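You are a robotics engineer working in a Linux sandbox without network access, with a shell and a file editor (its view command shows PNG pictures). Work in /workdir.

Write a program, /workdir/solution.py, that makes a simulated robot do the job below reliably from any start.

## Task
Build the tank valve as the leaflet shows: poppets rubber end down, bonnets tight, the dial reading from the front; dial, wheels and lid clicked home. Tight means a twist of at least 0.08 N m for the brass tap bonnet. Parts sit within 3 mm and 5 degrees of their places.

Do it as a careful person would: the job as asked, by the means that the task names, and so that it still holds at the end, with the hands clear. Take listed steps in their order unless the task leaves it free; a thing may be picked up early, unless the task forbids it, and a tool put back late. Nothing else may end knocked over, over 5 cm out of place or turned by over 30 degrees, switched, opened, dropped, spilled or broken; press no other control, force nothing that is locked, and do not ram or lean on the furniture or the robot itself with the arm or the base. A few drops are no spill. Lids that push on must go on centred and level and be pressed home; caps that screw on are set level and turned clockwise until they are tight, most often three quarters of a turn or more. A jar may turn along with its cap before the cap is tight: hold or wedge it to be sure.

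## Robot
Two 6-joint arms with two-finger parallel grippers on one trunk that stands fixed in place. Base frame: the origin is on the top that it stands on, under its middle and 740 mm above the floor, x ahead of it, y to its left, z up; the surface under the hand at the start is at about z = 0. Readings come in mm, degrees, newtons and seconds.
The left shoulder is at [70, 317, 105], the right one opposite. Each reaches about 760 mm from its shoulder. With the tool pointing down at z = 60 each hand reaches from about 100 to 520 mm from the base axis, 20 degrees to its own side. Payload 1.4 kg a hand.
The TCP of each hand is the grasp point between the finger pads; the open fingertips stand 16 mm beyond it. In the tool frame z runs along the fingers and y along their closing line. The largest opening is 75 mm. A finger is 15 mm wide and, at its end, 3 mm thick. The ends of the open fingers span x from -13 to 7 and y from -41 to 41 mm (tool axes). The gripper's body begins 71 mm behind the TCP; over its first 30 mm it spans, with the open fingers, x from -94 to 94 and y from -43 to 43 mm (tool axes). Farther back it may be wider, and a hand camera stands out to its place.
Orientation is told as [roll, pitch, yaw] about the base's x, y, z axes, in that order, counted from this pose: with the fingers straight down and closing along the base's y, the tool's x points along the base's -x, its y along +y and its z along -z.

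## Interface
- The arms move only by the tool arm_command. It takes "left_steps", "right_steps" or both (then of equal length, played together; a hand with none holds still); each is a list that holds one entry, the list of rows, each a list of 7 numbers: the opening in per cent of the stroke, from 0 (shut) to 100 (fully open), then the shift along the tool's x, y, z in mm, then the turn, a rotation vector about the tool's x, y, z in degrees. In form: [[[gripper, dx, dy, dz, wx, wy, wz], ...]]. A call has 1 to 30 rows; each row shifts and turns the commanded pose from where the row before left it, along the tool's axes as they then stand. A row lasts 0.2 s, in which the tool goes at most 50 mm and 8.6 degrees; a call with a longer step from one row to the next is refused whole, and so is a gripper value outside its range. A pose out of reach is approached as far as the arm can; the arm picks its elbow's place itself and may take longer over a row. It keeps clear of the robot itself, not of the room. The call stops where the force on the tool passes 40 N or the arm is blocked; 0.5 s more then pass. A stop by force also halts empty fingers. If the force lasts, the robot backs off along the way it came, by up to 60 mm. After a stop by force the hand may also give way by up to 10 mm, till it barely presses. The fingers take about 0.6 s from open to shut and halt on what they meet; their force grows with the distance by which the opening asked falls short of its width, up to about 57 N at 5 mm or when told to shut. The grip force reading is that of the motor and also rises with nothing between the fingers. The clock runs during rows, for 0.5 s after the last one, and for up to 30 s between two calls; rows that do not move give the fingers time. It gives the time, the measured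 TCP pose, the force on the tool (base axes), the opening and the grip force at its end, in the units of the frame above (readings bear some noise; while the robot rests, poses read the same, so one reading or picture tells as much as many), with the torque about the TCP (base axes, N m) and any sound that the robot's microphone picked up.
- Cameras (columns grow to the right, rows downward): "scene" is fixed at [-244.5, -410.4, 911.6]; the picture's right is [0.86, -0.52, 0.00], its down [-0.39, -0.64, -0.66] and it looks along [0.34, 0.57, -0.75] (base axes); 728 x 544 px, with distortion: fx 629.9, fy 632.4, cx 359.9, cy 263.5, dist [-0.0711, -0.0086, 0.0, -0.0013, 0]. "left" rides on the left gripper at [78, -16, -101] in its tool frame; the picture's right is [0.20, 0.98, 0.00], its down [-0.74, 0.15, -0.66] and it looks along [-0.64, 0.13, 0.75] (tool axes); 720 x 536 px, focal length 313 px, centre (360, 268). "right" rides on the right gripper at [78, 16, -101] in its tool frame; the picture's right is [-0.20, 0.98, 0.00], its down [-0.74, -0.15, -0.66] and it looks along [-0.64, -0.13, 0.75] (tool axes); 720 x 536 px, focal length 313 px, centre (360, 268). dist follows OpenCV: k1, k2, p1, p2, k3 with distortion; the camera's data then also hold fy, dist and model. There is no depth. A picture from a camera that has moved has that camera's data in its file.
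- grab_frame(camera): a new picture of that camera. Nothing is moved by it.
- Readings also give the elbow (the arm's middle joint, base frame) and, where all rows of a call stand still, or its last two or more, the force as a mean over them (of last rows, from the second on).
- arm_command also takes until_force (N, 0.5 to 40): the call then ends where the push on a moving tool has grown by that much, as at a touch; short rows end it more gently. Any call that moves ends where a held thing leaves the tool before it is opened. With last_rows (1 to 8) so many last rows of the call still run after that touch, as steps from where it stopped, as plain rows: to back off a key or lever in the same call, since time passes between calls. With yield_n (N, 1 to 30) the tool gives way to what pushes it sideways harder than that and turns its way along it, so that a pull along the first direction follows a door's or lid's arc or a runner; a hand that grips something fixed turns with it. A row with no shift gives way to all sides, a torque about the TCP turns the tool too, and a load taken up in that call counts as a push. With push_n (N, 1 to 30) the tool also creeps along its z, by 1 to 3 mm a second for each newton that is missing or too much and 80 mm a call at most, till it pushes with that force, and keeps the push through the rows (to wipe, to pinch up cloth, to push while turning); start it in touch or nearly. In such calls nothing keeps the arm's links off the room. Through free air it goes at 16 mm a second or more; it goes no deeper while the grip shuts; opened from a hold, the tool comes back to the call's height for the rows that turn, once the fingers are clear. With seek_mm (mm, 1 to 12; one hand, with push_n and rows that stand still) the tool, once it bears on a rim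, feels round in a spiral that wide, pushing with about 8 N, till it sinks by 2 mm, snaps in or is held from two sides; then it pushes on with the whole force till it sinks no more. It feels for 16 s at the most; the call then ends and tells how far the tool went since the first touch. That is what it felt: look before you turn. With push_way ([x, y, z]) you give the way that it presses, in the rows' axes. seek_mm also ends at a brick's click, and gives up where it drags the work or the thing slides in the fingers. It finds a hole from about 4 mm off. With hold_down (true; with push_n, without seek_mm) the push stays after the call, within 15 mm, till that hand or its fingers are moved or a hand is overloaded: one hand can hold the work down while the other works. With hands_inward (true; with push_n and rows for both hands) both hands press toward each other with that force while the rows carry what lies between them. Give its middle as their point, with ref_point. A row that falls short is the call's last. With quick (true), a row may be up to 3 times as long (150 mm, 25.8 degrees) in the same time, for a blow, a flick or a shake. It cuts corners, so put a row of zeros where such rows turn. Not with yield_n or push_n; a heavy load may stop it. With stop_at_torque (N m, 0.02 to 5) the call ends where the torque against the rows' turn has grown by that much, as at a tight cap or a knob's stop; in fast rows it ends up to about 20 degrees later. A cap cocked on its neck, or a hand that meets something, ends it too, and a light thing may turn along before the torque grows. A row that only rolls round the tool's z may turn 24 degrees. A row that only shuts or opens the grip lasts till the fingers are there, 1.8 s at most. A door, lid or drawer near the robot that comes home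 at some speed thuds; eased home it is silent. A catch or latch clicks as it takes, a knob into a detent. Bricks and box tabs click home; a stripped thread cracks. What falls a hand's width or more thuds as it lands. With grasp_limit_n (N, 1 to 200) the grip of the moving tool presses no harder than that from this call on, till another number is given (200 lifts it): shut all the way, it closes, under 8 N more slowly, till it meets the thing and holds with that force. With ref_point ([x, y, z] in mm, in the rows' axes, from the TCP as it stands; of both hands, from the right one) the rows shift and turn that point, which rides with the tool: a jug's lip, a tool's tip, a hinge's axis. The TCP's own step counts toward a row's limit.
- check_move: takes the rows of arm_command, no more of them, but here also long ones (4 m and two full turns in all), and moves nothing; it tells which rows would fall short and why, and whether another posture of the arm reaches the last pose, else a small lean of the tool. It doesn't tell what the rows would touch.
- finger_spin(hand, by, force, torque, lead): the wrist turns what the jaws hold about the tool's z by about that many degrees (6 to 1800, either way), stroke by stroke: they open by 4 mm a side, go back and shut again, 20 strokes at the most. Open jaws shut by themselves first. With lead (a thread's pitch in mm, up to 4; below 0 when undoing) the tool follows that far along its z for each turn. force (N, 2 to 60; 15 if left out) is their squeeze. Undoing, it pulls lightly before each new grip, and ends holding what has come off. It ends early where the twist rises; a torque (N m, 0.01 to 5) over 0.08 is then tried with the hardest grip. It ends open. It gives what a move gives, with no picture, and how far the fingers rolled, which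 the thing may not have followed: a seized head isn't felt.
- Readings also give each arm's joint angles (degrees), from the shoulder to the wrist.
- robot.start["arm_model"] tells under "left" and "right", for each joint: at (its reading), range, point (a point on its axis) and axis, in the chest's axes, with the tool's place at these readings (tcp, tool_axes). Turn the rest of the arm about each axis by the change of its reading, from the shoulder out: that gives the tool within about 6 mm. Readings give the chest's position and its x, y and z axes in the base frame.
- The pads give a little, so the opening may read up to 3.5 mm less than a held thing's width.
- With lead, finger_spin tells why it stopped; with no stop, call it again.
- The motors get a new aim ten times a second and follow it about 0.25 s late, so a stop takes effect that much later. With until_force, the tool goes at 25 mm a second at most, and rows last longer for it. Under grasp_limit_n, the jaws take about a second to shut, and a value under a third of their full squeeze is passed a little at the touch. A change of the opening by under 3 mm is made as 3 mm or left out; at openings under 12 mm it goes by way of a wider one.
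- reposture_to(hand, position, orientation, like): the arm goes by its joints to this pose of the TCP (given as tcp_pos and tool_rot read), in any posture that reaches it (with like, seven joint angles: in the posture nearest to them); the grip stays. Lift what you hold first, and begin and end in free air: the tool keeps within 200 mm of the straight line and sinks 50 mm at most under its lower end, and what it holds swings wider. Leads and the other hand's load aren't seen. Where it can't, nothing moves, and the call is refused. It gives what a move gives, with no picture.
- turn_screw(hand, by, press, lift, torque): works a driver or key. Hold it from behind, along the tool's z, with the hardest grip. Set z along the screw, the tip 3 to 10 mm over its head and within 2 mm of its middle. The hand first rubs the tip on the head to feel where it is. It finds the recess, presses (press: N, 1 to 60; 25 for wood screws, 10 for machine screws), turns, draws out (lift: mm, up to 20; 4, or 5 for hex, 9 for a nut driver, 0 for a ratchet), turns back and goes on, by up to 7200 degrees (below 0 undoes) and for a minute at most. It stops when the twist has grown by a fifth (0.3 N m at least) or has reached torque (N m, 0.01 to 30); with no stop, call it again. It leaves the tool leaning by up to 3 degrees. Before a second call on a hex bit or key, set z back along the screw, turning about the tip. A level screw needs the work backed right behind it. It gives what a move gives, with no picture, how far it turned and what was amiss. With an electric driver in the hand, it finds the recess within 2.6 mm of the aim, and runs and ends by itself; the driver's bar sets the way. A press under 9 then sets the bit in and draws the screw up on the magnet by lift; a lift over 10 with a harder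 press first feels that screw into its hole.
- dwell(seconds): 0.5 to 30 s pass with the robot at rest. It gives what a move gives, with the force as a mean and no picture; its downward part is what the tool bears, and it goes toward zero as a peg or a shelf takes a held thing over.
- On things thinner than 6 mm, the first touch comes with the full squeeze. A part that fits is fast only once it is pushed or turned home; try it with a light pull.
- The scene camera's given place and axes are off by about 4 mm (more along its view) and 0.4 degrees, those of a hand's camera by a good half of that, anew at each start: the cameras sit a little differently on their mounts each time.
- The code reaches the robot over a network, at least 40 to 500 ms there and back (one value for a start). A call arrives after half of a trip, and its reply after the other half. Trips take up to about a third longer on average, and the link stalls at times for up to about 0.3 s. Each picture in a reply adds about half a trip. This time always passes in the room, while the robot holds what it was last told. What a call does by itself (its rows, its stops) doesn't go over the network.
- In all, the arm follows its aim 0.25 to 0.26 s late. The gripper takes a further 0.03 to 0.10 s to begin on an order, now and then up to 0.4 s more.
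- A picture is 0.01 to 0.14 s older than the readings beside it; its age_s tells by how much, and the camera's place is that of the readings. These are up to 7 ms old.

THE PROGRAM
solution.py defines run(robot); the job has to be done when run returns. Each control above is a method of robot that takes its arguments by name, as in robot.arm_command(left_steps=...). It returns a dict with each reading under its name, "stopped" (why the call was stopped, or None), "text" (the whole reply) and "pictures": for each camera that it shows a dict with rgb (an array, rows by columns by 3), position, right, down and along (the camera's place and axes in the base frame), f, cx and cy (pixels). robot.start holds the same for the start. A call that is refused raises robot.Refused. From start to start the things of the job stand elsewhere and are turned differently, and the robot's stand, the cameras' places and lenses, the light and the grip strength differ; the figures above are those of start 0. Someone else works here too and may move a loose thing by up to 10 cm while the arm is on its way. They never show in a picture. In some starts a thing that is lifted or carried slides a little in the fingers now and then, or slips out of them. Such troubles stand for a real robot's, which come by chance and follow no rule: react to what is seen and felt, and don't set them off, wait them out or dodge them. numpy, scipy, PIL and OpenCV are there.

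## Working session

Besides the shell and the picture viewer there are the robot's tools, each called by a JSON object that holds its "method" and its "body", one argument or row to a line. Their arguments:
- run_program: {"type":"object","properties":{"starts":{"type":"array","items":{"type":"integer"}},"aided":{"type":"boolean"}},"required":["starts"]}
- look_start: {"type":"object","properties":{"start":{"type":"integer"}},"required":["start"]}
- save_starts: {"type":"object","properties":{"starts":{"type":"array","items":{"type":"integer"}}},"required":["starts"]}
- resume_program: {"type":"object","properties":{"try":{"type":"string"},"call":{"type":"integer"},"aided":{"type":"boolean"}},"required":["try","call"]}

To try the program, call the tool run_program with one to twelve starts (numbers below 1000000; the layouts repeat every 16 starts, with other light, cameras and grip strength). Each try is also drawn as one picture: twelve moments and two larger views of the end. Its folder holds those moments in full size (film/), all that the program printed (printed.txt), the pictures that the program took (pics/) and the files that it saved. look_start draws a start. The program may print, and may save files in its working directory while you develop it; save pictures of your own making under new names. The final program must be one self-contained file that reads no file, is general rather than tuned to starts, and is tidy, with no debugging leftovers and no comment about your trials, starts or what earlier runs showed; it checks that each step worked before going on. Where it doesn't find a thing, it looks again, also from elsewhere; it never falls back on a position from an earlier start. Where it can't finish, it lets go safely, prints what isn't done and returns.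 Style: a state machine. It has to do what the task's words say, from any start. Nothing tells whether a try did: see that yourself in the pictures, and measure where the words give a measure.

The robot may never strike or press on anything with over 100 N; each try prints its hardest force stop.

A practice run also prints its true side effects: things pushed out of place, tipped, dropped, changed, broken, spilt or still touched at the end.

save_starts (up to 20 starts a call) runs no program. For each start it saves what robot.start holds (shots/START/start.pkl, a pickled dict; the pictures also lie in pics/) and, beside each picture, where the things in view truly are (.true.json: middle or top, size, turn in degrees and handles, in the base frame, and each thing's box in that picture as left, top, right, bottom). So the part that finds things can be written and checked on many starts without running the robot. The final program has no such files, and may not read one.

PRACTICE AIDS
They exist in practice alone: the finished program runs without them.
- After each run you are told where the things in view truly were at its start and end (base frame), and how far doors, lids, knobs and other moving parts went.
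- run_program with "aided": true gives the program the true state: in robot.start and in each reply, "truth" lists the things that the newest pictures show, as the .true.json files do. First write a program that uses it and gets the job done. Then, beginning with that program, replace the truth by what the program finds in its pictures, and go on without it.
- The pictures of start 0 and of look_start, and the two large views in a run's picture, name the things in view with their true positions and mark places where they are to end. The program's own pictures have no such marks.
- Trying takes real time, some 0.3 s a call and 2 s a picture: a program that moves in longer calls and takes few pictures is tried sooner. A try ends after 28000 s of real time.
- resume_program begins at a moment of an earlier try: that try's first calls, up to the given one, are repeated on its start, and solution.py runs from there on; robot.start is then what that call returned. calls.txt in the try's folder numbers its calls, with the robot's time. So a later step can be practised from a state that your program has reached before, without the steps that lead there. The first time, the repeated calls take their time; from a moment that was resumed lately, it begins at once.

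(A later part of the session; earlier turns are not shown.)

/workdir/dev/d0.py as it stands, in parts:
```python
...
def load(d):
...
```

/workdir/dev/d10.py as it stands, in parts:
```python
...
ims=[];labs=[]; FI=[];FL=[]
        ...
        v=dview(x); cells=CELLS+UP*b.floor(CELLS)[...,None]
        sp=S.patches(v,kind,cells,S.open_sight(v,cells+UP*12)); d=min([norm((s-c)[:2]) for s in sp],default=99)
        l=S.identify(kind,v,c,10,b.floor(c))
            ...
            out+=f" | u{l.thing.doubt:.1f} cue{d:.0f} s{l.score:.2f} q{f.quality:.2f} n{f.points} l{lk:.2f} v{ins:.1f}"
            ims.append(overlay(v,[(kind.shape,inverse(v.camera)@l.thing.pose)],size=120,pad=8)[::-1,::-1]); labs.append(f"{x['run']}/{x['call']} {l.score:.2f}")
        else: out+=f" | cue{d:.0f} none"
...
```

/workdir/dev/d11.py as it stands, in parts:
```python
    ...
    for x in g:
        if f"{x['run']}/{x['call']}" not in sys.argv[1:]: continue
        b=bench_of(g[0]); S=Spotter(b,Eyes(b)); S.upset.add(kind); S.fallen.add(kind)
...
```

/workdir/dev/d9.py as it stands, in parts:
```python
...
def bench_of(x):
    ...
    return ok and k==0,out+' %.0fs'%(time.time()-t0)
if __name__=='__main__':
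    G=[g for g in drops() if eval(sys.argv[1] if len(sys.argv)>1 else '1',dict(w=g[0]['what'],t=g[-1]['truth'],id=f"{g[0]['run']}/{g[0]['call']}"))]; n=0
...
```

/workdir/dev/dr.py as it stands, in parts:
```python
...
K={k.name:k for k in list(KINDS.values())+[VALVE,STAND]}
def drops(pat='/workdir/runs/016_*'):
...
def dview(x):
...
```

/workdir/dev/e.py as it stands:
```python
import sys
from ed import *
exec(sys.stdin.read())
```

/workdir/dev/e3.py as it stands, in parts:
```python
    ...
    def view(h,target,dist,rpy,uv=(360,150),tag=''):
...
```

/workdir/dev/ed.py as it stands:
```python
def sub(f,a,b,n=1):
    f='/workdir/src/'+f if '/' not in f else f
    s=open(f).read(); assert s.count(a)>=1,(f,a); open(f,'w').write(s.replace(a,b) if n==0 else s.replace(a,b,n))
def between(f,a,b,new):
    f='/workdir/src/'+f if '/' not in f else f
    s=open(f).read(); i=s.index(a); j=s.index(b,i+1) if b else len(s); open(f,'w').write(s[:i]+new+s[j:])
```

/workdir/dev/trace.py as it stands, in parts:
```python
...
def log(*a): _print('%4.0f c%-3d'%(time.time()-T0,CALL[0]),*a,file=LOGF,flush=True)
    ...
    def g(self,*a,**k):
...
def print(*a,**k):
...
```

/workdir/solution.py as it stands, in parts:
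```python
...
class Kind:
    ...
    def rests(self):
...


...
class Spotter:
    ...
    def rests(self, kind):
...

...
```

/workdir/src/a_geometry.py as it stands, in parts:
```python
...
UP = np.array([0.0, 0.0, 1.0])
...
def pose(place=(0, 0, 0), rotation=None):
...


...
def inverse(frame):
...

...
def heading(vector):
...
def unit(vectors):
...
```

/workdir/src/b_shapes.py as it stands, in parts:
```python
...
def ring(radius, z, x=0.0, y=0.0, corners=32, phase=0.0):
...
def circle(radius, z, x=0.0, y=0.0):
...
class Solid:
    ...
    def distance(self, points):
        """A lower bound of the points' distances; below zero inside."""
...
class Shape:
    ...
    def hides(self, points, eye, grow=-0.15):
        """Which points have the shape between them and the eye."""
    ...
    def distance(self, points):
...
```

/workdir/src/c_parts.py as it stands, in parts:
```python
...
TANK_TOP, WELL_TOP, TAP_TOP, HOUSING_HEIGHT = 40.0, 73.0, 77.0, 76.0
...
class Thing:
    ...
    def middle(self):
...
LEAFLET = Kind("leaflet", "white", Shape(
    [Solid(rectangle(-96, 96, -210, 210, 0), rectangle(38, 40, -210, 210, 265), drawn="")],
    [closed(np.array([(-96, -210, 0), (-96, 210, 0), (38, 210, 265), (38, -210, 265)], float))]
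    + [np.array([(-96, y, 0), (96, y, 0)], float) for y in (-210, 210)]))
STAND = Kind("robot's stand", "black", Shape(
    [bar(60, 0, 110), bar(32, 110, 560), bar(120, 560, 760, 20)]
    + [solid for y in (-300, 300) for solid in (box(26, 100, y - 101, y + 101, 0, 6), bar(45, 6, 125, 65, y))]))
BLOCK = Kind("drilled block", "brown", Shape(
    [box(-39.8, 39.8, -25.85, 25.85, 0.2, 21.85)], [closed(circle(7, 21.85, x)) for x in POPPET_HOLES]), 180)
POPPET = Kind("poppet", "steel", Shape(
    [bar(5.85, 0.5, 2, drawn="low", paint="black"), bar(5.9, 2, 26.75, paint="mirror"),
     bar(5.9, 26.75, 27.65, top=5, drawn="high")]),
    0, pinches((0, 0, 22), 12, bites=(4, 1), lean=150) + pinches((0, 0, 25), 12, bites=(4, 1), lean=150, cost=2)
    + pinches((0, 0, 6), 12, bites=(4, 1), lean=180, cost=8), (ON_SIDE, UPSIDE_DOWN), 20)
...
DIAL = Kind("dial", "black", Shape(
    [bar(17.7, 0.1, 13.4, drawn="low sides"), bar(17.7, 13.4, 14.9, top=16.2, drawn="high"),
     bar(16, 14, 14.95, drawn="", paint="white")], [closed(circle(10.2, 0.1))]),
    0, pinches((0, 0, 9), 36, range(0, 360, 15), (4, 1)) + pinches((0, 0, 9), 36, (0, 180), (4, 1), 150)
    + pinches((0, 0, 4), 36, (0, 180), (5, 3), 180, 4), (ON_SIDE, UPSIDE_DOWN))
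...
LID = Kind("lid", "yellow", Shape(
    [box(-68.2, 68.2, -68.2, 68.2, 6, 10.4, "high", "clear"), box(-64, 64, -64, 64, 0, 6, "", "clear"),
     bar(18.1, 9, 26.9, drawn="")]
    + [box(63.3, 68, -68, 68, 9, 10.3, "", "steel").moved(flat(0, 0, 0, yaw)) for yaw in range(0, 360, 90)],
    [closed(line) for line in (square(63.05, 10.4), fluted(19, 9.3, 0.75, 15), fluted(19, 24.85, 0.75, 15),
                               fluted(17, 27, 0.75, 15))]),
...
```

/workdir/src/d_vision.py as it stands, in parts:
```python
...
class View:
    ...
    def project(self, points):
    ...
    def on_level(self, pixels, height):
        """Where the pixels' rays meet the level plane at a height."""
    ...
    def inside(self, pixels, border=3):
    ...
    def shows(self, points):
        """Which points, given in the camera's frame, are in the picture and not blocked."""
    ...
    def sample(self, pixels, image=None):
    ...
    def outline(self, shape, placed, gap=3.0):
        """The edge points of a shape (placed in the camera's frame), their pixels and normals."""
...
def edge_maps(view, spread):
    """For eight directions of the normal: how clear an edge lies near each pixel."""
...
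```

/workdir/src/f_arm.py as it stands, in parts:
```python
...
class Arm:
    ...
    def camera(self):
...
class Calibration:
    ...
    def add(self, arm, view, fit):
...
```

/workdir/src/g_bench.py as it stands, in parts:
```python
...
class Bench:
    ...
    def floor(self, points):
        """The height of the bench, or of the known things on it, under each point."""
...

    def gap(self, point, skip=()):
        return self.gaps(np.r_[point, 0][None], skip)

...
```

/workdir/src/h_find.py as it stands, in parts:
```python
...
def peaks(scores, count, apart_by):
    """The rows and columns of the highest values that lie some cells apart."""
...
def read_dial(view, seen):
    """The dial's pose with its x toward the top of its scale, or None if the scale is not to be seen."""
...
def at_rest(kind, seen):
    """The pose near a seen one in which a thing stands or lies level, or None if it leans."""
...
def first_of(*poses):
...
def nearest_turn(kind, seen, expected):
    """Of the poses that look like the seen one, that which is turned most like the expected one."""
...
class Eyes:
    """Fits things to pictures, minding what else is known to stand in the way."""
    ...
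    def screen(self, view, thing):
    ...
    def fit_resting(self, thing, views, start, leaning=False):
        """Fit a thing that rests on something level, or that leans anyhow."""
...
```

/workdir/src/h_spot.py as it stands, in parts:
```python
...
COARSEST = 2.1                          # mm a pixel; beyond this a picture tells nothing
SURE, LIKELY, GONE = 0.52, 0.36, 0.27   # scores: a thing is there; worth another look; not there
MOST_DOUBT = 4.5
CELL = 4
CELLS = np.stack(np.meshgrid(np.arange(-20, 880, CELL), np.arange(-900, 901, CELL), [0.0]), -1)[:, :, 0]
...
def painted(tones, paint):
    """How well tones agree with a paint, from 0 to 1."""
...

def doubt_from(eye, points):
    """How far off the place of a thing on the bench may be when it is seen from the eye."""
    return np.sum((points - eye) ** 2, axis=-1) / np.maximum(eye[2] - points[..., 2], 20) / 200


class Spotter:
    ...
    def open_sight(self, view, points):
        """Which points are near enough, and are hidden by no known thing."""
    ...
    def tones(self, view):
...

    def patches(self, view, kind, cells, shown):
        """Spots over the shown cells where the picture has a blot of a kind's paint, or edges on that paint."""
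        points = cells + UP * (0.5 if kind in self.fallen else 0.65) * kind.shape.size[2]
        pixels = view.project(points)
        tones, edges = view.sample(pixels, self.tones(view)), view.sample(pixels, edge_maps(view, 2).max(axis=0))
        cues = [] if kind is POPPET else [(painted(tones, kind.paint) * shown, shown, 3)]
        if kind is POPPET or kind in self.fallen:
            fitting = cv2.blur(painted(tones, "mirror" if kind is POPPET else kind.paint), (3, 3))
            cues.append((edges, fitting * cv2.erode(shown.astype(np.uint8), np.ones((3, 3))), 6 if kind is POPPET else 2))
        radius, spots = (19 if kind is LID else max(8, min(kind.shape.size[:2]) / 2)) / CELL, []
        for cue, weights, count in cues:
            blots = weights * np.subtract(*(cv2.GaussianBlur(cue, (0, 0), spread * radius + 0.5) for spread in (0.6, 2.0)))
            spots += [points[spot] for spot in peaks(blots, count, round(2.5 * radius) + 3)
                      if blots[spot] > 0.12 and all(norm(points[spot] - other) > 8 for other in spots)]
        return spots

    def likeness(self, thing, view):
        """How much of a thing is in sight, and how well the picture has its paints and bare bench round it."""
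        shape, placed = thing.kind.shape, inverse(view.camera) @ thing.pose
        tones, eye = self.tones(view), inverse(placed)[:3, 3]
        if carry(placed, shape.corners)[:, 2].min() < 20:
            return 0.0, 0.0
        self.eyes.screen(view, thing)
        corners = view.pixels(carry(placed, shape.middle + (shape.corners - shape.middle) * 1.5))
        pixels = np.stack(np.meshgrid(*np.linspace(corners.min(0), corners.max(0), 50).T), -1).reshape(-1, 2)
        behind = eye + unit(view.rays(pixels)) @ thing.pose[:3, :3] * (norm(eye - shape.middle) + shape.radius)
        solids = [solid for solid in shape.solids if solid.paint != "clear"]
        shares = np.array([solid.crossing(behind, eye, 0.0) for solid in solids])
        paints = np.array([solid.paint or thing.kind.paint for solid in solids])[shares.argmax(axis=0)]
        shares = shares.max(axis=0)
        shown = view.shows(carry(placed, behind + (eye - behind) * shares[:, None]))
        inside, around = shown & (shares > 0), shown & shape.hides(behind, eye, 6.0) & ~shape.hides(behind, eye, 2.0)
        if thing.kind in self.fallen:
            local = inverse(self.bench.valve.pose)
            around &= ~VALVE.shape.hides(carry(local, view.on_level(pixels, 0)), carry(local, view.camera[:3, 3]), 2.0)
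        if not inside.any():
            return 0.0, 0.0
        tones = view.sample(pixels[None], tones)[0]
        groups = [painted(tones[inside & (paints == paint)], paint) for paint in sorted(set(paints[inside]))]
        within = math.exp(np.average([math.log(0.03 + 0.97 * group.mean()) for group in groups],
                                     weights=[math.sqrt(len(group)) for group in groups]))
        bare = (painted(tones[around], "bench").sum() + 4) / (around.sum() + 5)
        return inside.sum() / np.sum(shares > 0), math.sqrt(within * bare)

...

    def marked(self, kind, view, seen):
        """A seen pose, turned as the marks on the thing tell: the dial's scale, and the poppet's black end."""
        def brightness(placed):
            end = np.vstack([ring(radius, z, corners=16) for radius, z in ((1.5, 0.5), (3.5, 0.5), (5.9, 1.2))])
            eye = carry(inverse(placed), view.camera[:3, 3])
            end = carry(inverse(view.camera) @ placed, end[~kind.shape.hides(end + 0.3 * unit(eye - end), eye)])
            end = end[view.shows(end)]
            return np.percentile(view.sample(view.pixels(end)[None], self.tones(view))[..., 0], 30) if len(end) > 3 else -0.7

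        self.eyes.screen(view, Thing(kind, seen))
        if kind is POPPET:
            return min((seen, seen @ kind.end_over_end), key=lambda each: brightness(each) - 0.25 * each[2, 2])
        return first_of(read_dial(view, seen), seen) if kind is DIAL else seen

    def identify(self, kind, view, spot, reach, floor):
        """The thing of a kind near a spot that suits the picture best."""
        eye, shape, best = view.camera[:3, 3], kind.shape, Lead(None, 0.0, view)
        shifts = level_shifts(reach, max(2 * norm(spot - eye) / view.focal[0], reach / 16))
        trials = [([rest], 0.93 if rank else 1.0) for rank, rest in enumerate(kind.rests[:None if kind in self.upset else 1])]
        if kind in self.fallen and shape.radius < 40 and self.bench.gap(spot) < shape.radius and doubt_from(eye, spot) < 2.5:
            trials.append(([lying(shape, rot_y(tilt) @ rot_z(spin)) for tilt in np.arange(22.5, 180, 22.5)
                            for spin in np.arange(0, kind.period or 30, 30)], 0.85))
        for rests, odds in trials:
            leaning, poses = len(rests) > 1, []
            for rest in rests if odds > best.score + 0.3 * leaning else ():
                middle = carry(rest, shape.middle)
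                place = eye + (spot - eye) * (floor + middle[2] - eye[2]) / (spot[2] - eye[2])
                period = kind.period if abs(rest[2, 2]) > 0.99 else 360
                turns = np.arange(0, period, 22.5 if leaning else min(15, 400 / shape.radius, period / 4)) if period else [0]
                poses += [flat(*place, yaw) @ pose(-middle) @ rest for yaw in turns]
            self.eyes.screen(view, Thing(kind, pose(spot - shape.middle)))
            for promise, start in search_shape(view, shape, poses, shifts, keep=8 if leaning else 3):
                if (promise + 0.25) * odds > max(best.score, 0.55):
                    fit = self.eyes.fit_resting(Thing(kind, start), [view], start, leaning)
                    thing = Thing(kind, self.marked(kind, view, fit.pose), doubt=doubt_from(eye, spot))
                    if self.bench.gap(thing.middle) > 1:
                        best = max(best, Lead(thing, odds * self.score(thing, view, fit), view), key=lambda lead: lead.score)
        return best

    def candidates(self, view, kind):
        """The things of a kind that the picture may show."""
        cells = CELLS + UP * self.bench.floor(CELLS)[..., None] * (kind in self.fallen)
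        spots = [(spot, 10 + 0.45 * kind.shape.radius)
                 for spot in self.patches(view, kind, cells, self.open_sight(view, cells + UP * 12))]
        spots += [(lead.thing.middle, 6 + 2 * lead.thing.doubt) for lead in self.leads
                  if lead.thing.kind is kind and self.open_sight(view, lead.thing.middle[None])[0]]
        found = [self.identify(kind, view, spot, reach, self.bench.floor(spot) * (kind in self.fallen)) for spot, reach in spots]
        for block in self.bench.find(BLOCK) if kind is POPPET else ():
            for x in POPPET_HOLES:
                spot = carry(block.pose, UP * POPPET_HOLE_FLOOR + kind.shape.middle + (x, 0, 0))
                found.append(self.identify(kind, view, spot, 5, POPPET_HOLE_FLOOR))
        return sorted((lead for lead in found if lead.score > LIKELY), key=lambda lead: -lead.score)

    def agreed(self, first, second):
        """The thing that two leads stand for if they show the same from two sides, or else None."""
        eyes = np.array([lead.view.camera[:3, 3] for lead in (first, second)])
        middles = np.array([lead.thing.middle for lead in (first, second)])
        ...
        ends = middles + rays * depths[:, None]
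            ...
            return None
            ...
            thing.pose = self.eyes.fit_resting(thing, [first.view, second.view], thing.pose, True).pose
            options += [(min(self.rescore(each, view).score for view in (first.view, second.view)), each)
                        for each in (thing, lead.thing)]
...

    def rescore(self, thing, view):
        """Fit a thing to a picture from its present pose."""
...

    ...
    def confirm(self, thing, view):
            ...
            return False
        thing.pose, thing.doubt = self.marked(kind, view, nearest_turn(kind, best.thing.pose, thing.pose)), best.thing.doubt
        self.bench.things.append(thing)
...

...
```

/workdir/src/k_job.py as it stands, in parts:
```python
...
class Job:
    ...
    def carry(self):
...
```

View /workdir/v/a.png

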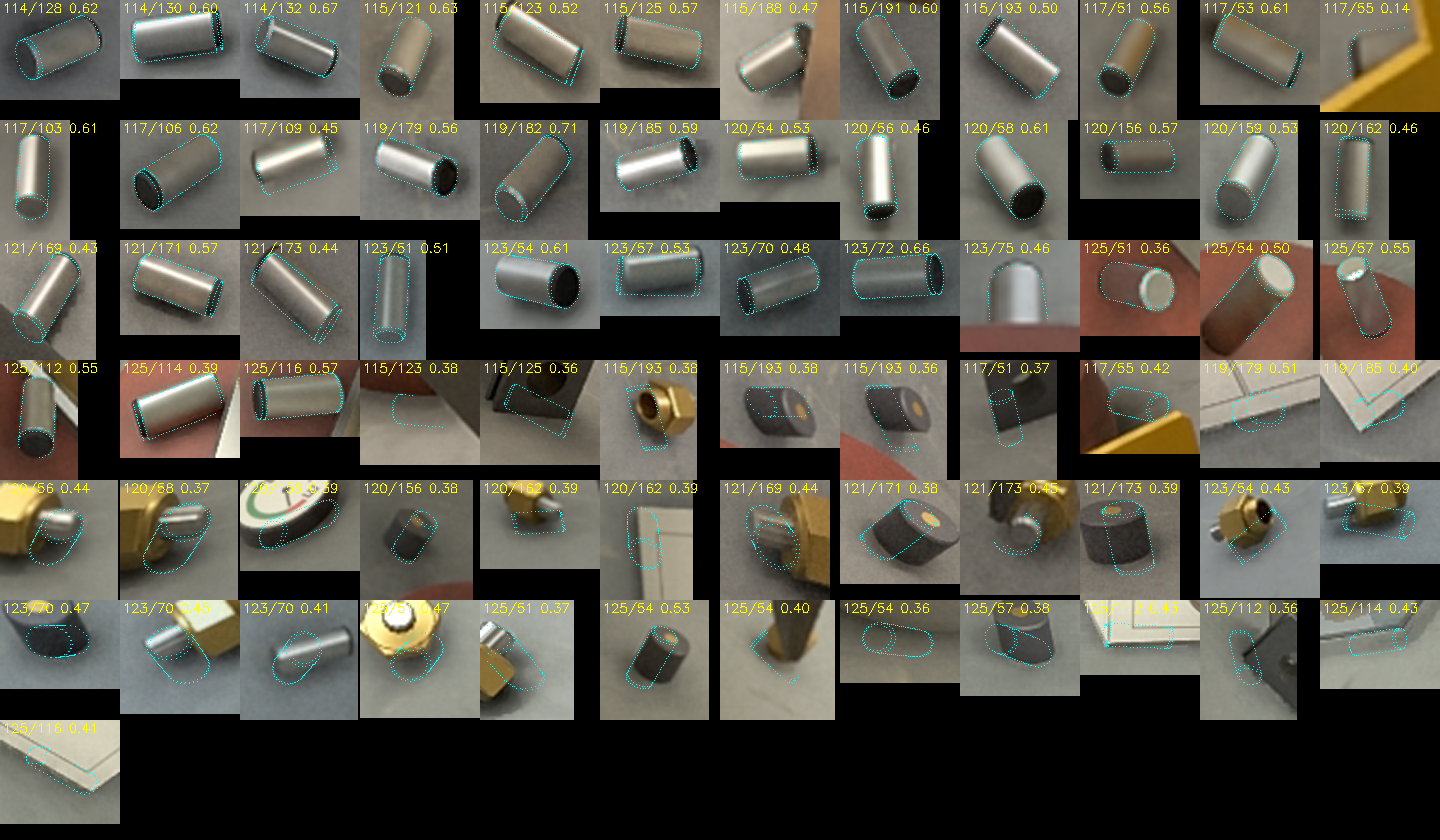

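```bash
cd /workdir && python3 dev/e.py <<'E'
f='h_spot.py'
between(f,'    def patches(','    def likeness','''    def patches(self, view, kind):
        """Spots where the picture has a blot of a kind's paint, or a knot of edges on a plain ground."""
        def blots(cue, points, weights, count):
            radius = (19 if kind is LID else max(8, min(kind.shape.size[:2]) / 2)) / CELL
            scores = weights * np.subtract(*(cv2.GaussianBlur(cue, (0, 0), spread * radius + 0.5) for spread in (0.6, 2.0)))
            return [points[spot] for spot in peaks(scores, count, round(2.5 * radius) + 3) if scores[spot] > 0.12]

        cells = CELLS + UP * self.bench.floor(CELLS)[..., None] * (kind in self.fallen)
        shown, edges = self.open_sight(view, cells + UP * 12), edge_maps(view, 2).max(axis=0)
        points = cells + UP * min(0.65 * kind.shape.size[2], 12 if kind is POPPET else np.inf)
        paint = painted(view.sample(view.project(points), self.tones(view)), "mirror" if kind is POPPET else kind.paint)
        if kind is POPPET:
            spots = blots(view.sample(view.project(points), edges), points, cv2.blur(paint, (3, 3)) * shrunk(shown, 1), 6)
        else:
            spots = blots(paint * shown, points, shown, 3)
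        tank = shrunk(shown & (np.abs(cells[..., 2] - TANK_TOP) < 4), 2)
        return spots + blots(view.sample(view.project(cells + UP * 3), edges) * tank, cells + UP * 3, tank, 3)

''')
sub(f,'''def doubt_from''','''def shrunk(mask, cells):
    return cv2.erode(mask.astype(np.uint8), np.ones((2 * cells + 1,) * 2))


def doubt_from''')
between(f,'        if thing.kind in self.fallen:\n            local','        if not inside.any():','''        eye, ground, taken = view.camera[:3, 3], view.on_level(pixels, 0), np.zeros(len(pixels), bool)
        for other in self.bench.things:
            if other is not thing and other.kind is not STAND:
                local = inverse(other.pose)
                covered = other.kind.shape.hides(carry(local, ground), carry(local, eye), 3.0)
                if self.bench.carries(other, thing):
                    around &= ~covered
                else:
                    taken |= covered
''')
sub(f,'''        return inside.sum() / np.sum(shares > 0), math.sqrt(within * bare)''','''        return inside.sum() / np.sum(shares > 0), math.sqrt(within * bare) * (1 - 0.5 * taken[inside].mean())''')
between(f,'        cells = CELLS + UP * self.bench.floor(CELLS)[..., None] * (kind in self.fallen)\n        spots = [(spot','        spots += [(lead','''        spots = [(spot, 11 + 0.45 * kind.shape.radius) for spot in self.patches(view, kind)]
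''')
sub(f,'''trials = [([rest], 0.93 if rank else 1.0) for''','''trials = [([rest], 0.93 if rank and kind not in self.fallen else 1.0) for''')
between(f,'        def brightness(placed):','        self.eyes.screen(view, Thing(kind, seen))','''        def brightness(placed):
            end = np.vstack([ring(radius, z, corners=24) for radius, z in ((2.5, 0.5), (4, 0.5), (5.9, 1.2))])
            normals = np.where(end[:, 2:] > 1, unit(end * (1, 1, 0)), -UP)
            end = end[normals @ unit(carry(inverse(placed), view.camera[:3, 3])) > 0.4]
            end = end[view.shows(carry(inverse(view.camera) @ placed, end))]
            slid = carry(placed, end + np.linspace(-1.5, 1.5, 5)[:, None, None] * UP)
            return np.median(view.sample(view.project(slid), self.tones(view))[..., 0], axis=1).min() if len(end) > 3 else -0.6

        self.dbg = brightness
''')
f='g_bench.py'
sub(f,'''    def gap(self''','''    def carries(self, support, thing):
        """Whether a thing lies on the valve or the block, or against it."""
        return (support.seated and support.kind is not LEAFLET or support.kind is BLOCK) and support.kind.shape.distance(
            carry(inverse(support.pose), thing.middle[None]))[0] < thing.kind.shape.radius

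    def gap(self''')
sub('/workdir/dev/d10.py','sp=S.patches(v,kind,cells,S.open_sight(v,cells+UP*12))','sp=S.patches(v,kind)')
sub('/workdir/dev/d10.py','''            ims.append(overlay''','''            if kind is POPPET: S.marked(kind,v,l.thing.pose); out+=" B%.1f/%.1f y%.0f"%(S.dbg(l.thing.pose),S.dbg(l.thing.pose@kind.end_over_end),heading(l.thing.pose[:3,2]))
            ims.append(overlay''')
E
OMP_NUM_THREADS=1 python3 dev/d10.py "w=='poppet'" 1 | sed 's/ q[^B]*/ /g'
```

```text
114/128 poppet z6 | u1.6 cue14 s0.66 B-0.6/-0.5 y-66 | u1.4 cue9 s0.64 B-1.4/-0.3 y114 | u2.0 cue14 s0.72 B-0.8/-0.2 y114
115/121 poppet z6 | u2.3 cue6 s0.68 B-1.0/0.0 y-56 | u1.2 cue9 s0.55 B-0.7/-0.7 y-50 | u2.1 cue16 s0.61 B-1.1/-0.3 y-57
115/188 poppet z6 | u2.9 cue4 s0.45 B-0.9/-0.3 y127 | u1.8 cue18 s0.65 B-1.4/-0.3 y-50 | u1.4 cue8 s0.54 B-1.0/-0.3 y-56
117/51 poppet z6 | u2.4 cue14 s0.60 B-1.0/0.0 y-85 | u1.2 cue6 s0.66 B-0.7/-0.6 y-86 | u2.4 cue96 s0.08 B-0.6/-0.3 y75
117/103 poppet z6 | u2.5 cue17 s0.66 B-0.6/-0.3 y60 | u1.6 cue16 s0.67 B-1.2/-0.1 y-122 | u1.6 cue2 s0.49 B-0.5/-0.3 y58
119/179 poppet z6 | u2.1 cue16 s0.60 B-1.8/-0.1 y57 | u1.9 cue13 s0.76 B-0.5/-0.4 y56 | u2.1 cue11 s0.64 B-1.3/-0.1 y57
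120/54 poppet z6 | u2.5 cue11 s0.57 B-1.1/-0.1 y85 | u1.6 cue6 s0.50 B-1.3/-0.0 y92 | u2.1 cue11 s0.66 B-1.9/-0.0 y86
120/156 poppet z6 | u2.9 cue16 s0.62 B-1.0/-0.2 y-88 | u2.0 cue4 s0.57 B-0.7/-0.1 y93 | u1.6 cue7 s0.49 B-0.5/-0.3 y93
121/169 poppet z6 | u1.5 cue4 s0.47 B-0.6/-0.4 y14 | u1.2 cue8 s0.62 B-1.1/-0.4 y-167 | u1.2 cue5 s0.47 B-0.6/-0.4 y-163
123/51 poppet z6 | u1.5 cue5 s0.55 B-0.4/-0.3 y134 | u2.1 cue9 s0.65 B-2.0/0.0 y136 | u2.1 cue13 s0.57 B-0.6/-0.4 y122
123/70 poppet z6 | u1.6 cue7 s0.51 B-1.1/-0.6 y-49 | u1.7 cue11 s0.71 B-1.0/-0.3 y-49 | u2.3 cue61 s0.39 B-0.6/-0.2 y134
125/51 poppet z54 | u1.9 cue13 s0.38 B-0.6/-0.1 y-103 | u1.6 cue7 s0.49 B-0.6/0.4 y-94 | u2.7 cue5 s0.55 B-1.0/0.2 y-18
125/112 poppet z46 | u2.4 cue7 s0.60 B-1.5/-0.2 y-56 | u1.4 cue4 s0.42 B-1.1/-0.5 y-56 | u1.2 cue7 s0.62 B-1.3/-1.2 y-55
```

View /workdir/v/a.png

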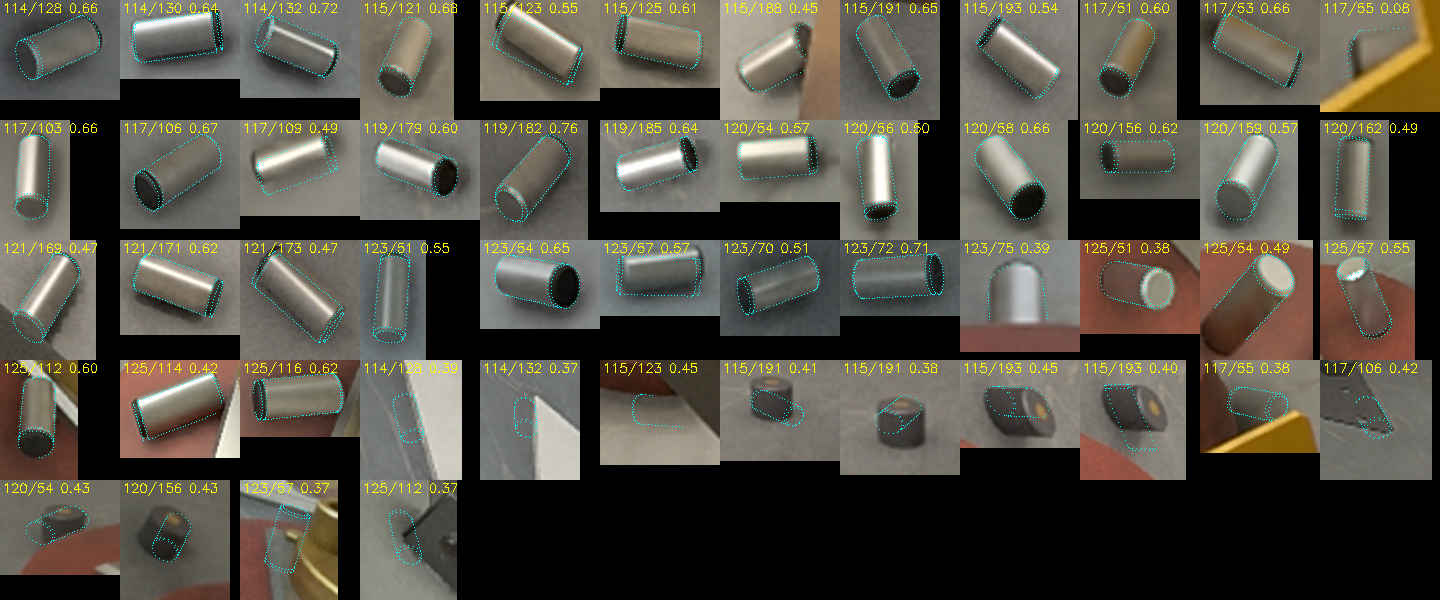

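```bash
cd /workdir && python3 dev/e.py <<'E'
f='h_spot.py'
between(f,'    def marked(','    def identify','''    def blackness(self, view, placed):
        """How surely the poppet's rubber end is where a pose has it; below zero if that end is seen to be bare."""
        toward = unit(carry(inverse(placed), view.camera[:3, 3]))
        end_on = toward[2] < -0.3
        end = ring(2.5, 0.5) if end_on else ring(5.9, 1.2)[ring(1, 0) @ toward > 0.5]
        end = end[view.shows(carry(inverse(view.camera) @ placed, end))]
        if len(end) < 4:
            return 0.0
        slid = carry(placed, end + np.linspace(-1.5, 1.5, 1 if end_on else 5)[:, None, None] * UP * (not end_on))
        black = -0.75 - np.median(view.sample(view.project(slid), self.tones(view))[..., 0], axis=1).min()
        return black if end_on else max(black, 0.0)

    def marked(self, kind, view, seen):
        """A seen pose, turned as the marks on the thing tell: the dial's scale, and the poppet's black end."""
        self.eyes.screen(view, Thing(kind, seen))
        if kind is POPPET:
            other = seen @ kind.end_over_end
            return other if self.blackness(view, other) > self.blackness(view, seen) + 0.1 + 0.2 * seen[2, 2] else seen
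        return first_of(read_dial(view, seen), seen) if kind is DIAL else seen

''')
sub(f,'''nearest_turn(kind, best.thing.pose, thing.pose))''','''nearest_turn(kind, best.thing.pose, thing.pose))''')
sub('/workdir/dev/d10.py','''S.marked(kind,v,l.thing.pose); out+=" B%.1f/%.1f y%.0f"%(S.dbg(l.thing.pose),S.dbg(l.thing.pose@kind.end_over_end)''','''out+=" B%.1f/%.1f y%.0f"%(S.blackness(v,l.thing.pose),S.blackness(v,l.thing.pose@kind.end_over_end)''')
E
OMP_NUM_THREADS=1 python3 dev/d10.py "w=='poppet'" | sed 's/ u[^B]*/ /g' & OMP_NUM_THREADS=1 python3 dev/d10.py "w!='poppet' and (t['centre'][2]>39 or 10<t['tilt']<85 or 95<t['tilt']<175 or id in ('115/159','117/85'))"; wait; OMP_NUM_THREADS=1 python3 dev/d10.py "w!='poppet' and (t['centre'][2]>39 or 10<t['tilt']<85 or 95<t['tilt']<175 or id in ('115/159','117/85'))" 1 >/dev/null
```

```text
114/128 poppet z6 | B0.0/-0.1 y114 | B0.6/0.0 y114 | B0.0/-0.4 y114
115/121 poppet z6 | B0.2/0.0 y-56 | B0.0/0.0 y130 | B0.4/0.0 y-57
115/188 poppet z6 | B0.2/0.0 y127 | B0.7/0.0 y-50 | B0.3/0.0 y-56
117/51 poppet z6 | B0.3/0.0 y-85 | B0.0/0.0 y-86 | B0.0/0.0 y75
117/103 poppet z6 | B0.0/-0.1 y-120 | B0.4/0.0 y-122 | B0.0/0.0 y58
119/179 poppet z6 | B1.1/0.0 y57 | B0.0/-0.4 y56 | B0.5/0.0 y57
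120/54 poppet z6 | B0.4/0.0 y85 | B1.0/0.0 y92 | B1.2/0.0 y86
120/156 poppet z6 | B0.3/0.0 y-88 | B-0.1/0.0 y93 | B0.0/0.0 y-87
121/169 poppet z6 | B0.0/-0.3 y-166 | B0.4/0.0 y-167 | B0.0/0.0 y17
123/51 poppet z6 | B0.0/-0.4 y134 | B1.2/0.0 y136 | B0.0/0.0 y-58
123/70 poppet z6 | B0.3/0.0 y-49 | B0.4/0.0 y-49 | B0.0/0.0 y-46
125/51 poppet z54 | B0.0/-0.7 y-103 | B0.0/-1.2 y-94 | B0.3/-1.0 y-18
125/112 poppet z46 | B0.7/0.0 y-56 | B0.5/0.0 y-56 | B0.5/0.4 y-55
115/159 hose stub z17 | u2.0 cue16 s0.50 q0.78 n253 l0.67 v1.0 | u1.3 cue13 s0.46 q0.87 n216 l0.56 v0.8 | u1.7 cue18 s0.46 q0.79 n355 l0.61 v1.0
117/68 dial z50 | u1.7 cue12 s0.55 q0.94 n96 l0.76 v1.0 | u1.0 cue14 s0.55 q0.73 n105 l0.79 v1.0 | u2.2 cue21 s0.40 q0.92 n98 l0.57 v1.0
117/85 hose stub z16 | u1.4 cue6 s0.61 q0.75 n331 l0.84 v1.0 | u1.6 cue78 s0.05 q0.52 n122 l0.23 v0.2 | u1.3 cue7 s0.57 q0.65 n360 l0.90 v1.0
117/141 hose stub z93 | u2.2 cue75 s0.41 q0.67 n231 l0.61 v0.8 | u1.5 cue89 s0.59 q0.87 n387 l0.82 v1.0 | u1.3 cue114 s0.41 q0.73 n313 l0.70 v1.0
119/137 rotor z50 | u2.4 cue21 s0.34 q0.82 n53 l0.49 v0.8 | u1.2 cue6 s0.62 q0.86 n88 l0.81 v1.0 | u1.3 cue1 s0.21 q0.70 n72 l0.34 v1.0
121/86 hose stub z18 | u1.8 cue29 s0.44 q0.90 n109 l0.63 v0.5 | u2.6 cue62 s0.23 q0.60 n184 l0.41 v0.8 | u1.6 cue21 s0.39 q0.70 n287 l0.67 v1.0
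121/187 red wheel z13 | u1.8 cue12 s0.16 q0.52 n91 l0.34 v0.9 | u1.5 cue39 s0.32 q0.89 n135 l0.46 v0.8 | u1.6 cue27 s0.19 q0.60 n86 l0.42 v0.6
125/71 hose stub z17 | u2.5 cue26 s0.71 q0.80 n206 l0.94 v1.0 | u1.1 cue8 s0.63 q0.79 n294 l0.86 v1.0 | u1.5 cue11 s0.55 q0.64 n259 l0.90 v0.9
```

View /workdir/v/a.png

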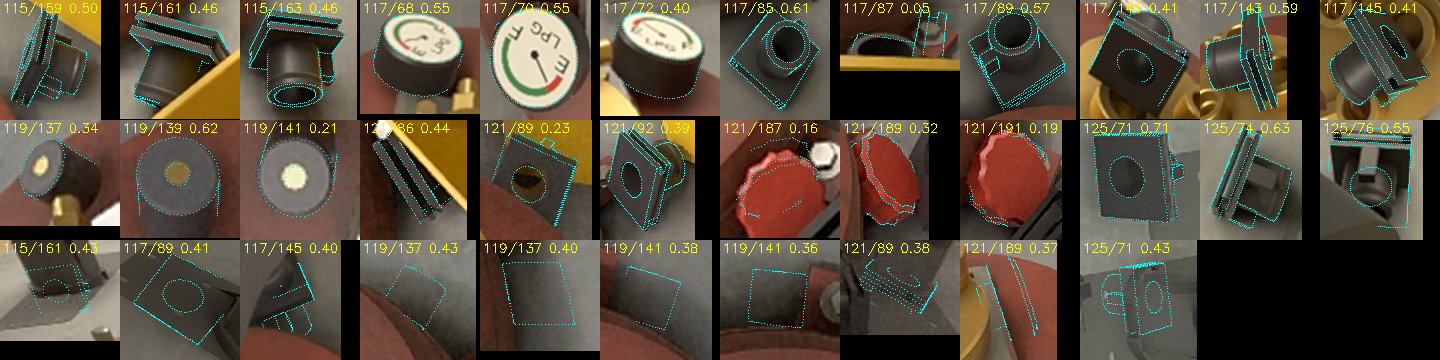

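```bash
cd /workdir && python3 dev/e.py <<'E'
f='h_spot.py'
sub(f,'''spots = blots(paint * shown, points, shown, 3)''','''spots = blots(paint * shown, points, shown, 5 if kind in self.fallen else 3)''')
between(f,'            options += [(min(self.rescore','    def rescore','''            for each in (thing, lead.thing):
                scores = [self.rescore(each, view).score for view in (first.view, second.view)]
                options.append((min(sum(scores), 3 * min(scores)) - 0.06 * (at_rest(each.kind, each.pose) is None), each))
        score, thing = max(options, key=lambda option: option[0])
        return thing if score > 2 * LIKELY + 0.15 else None

''')
sub(f,'SURE, LIKELY, GONE = 0.52, 0.36, 0.27','SURE, LIKELY, GONE = 0.53, 0.36, 0.27')
E
time OMP_NUM_THREADS=1 python3 dev/d9.py
```

```text
114/62 dial        z8 t  0  [] view1 err [ 1.6   1.38 -0.48] tilt 0  conf [(True, 1, 1)] 4s
115/121 poppet      z6 t 90  view0 err [-0.16  2.31 -0.1 ] tilt 90  conf [(True, 4, 174), (True, 1, 173)] 1s
115/159 hose stub   z17 t 90  [0.50@3] view1 err [1.36 2.48 0.1 ] tilt 90  conf [(True, 2, 1)] 55s
115/188 poppet      z6 t 90  [0.48@3] view1 err [ 0.39  1.67 -0.1 ] tilt 90  conf [(True, 3, 2)] 4s
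117/51 poppet      z6 t 90  view0 err [ 0.56  0.18 -0.1 ] tilt 90  conf [(True, 2, 1), (False, 2, 0)] 2s
117/68 dial        z50 t 19  [0.55@3] view1 err [ 0.45  0.79 -1.1 ] tilt 13  conf [(True, 2, 9)] 4s
117/85 hose stub   z16 t 90  view0 err [ 0.43  0.2  -0.25] tilt 90  conf [(False, 1, 0), (True, 2, 0)] 6s
117/141 hose stub   z93 t  0  [] [0.49@1] view2 err [ 1.28  0.09 -0.47] tilt 0  conf [] 62s
119/137 rotor       z50 t  0  [0.43@99 0.40@147] [0.62@1] [0.39@142 0.38@100 0.36@114] NOT FOUND 9s
120/156 poppet      z6 t 90  view0 err [-0.53 -0.19 -0.1 ] tilt 90  conf [(True, 1, 178), (True, 2, 180)] 3s
121/86 hose stub   z18 t 82  [] [0.38@240] [0.46@2] NOT FOUND 102s
121/152 dial        z8 t  0  [0.39@218] view1 err [-0.1  -2.36 -0.48] tilt 0  conf [(True, 0, 1)] 3s
121/169 poppet      z6 t 90  [0.52@2] view1 err [ 1.32 -1.59 -0.1 ] tilt 90  conf [(True, 2, 1)] 3s
121/187 red wheel   z13 t 44  [] [0.37@76] [] NOT FOUND 9s
123/51 poppet      z6 t 90  view0 err [-1.99 -3.19 -0.1 ] tilt 90  conf [(True, 2, 1), (True, 3, 166)] 2s
123/70 poppet      z6 t 90  [0.51@1] view1 err [ 0.52 -0.58 -0.1 ] tilt 90  conf [(True, 1, 3)] 5s
123/123 green wheel z8 t180  view0 err [-0.23  1.22  0.  ] tilt 0 WRONG conf [(True, 0, 180), (True, 1, 1)] 2s
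125/51 poppet      z54 t  0  [0.38@1] view1 err [ 1.3   4.3  -1.92] tilt 0  conf [(True, 3, 0)] 6s
125/71 hose stub   z17 t168  view0 err [1.99 0.87 0.14] tilt 167  conf [(True, 2, 90), (True, 5, 159)] 12s
125/112 poppet      z46 t 90  [0.59@1 0.37@299] view1 err [ 0.58 -1.1  -0.4 ] tilt 90  conf [(True, 3, 1)] 5s
125/129 dial        z8 t  0  [] view1 err [ 0.73 -0.62 -0.48] tilt 0  conf [(True, 1, 0)] 2s
43 of 64 at once
real	4m24.794s
user	8m36.021s
sys	0m1.675s
```

```bash
cd /workdir && cat > dev/d12.py <<'E'
"""per-rest scores at the true place"""
from d9 import *
def unexpl(S,v,th):
    placed=inverse(v.camera)@th.pose; S.eyes.screen(v,th); _,px,_=v.outline(th.kind.shape,placed,1.5)
    if len(px)<10: return 1
    m=np.zeros(v.rgb.shape[:2],np.uint8); cv2.fillConvexPoly(m,cv2.convexHull(px.astype(np.int32)),1)
    n=np.zeros_like(m)
    for u in px.round().astype(int): cv2.circle(n,tuple(u.tolist()),2,1,-1)
    e=edge_maps(v,0).max(axis=0)
    return (e*m*(1-n)).sum()/max((e*m).sum(),1)
def go(g):
    t=g[-1]['truth']; kind=K[g[0]['what']]; c=np.array(t['centre'],float); out=[]
    b=bench_of(g[0]); S=Spotter(b,Eyes(b)); S.upset.add(kind); R=kind.rests
    for x in g:
        v=dview(x); row=[]
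        for r in R:
            kind.rests=[r]; l=S.identify(kind,v,c,10,0)
            if l.thing: f=S.eyes.fit_resting(l.thing,[v],l.thing.pose); row.append((l.score,f.points,unexpl(S,v,l.thing),l.thing.pose,S.likeness(l.thing,v)[0],f.quality))
            else: row.append((0,1,1,None,0,0))
        kind.rests=R; out.append((f"{x['run']}/{x['call']}",kind.name,c[2],t['tilt'],row))
    return out
if __name__=='__main__':
    G=[g for g in drops() if g[-1]['truth']['centre'][2]<25 and g[0]['what'] not in('poppet','lid','housing') and g[0]['call'] not in(86,187)]
    with Pool(2) as p: pickle.dump(sum(p.map(go,G),[]),open('/tmp/rests.pkl','wb'))
E
OMP_NUM_THREADS=1 python3 dev/d12.py; cat > dev/d13.py <<'E'
import pickle,numpy as np
D=pickle.load(open('/tmp/rests.pkl','rb'))
def right(name,z,tilt):
    if name=='hose stub': return [0] if tilt<10 else [4] if tilt>150 else [1,5] if z<16.5 else [2,3]
    if name=='rotor': return [1] if 45<tilt<135 else [0]
    return [0] if tilt<10 else [1] if tilt<135 else [2]
for a,b in ((0,0),(.15,0),(.3,0),(.5,0),(0,.5),(0,1),(0,1.5),(.15,1),(.3,1)):
    bad=[];m=[]
    for id,name,z,tilt,row in D:
        ok=right(name,z,tilt); r=np.array([s*n**a*np.exp(-b*u) for s,n,u,*_ in row])
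        if max(row[i][0] for i in ok)<0.4: continue
        mm=np.log(r[ok].max()/max(np.delete(r,ok).max(),1e-3)); m.append(mm)
        if mm<0: bad.append(f'{id} {name[:5]} {ok[0]}>{r.argmax()}')
    print(a,b,len(m),'margin pct',np.percentile(m,[3,10,25]).round(2),bad)
E
python3 dev/d13.py
```

```text
0 0 128 margin pct [0.08 0.21 0.33] ['125/74 hose  4>3', '125/76 hose  4>2']
0.15 0 128 margin pct [0.1  0.23 0.34] ['125/74 hose  4>3']
0.3 0 128 margin pct [0.12 0.22 0.34] ['125/74 hose  4>3']
0.5 0 128 margin pct [0.14 0.24 0.33] ['125/74 hose  4>3']
0 0.5 128 margin pct [0.16 0.28 0.38] ['125/74 hose  4>3', '125/76 hose  4>2']
0 1 128 margin pct [0.24 0.35 0.47] ['125/74 hose  4>3', '125/76 hose  4>2']
0 1.5 128 margin pct [0.2  0.38 0.53] ['114/85 rotor 1>0', '125/74 hose  4>3', '125/76 hose  4>2']
0.15 1 128 margin pct [0.24 0.35 0.49] ['125/74 hose  4>3', '125/76 hose  4>2']
0.3 1 128 margin pct [0.24 0.33 0.49] ['125/74 hose  4>3', '125/76 hose  4>2']
```

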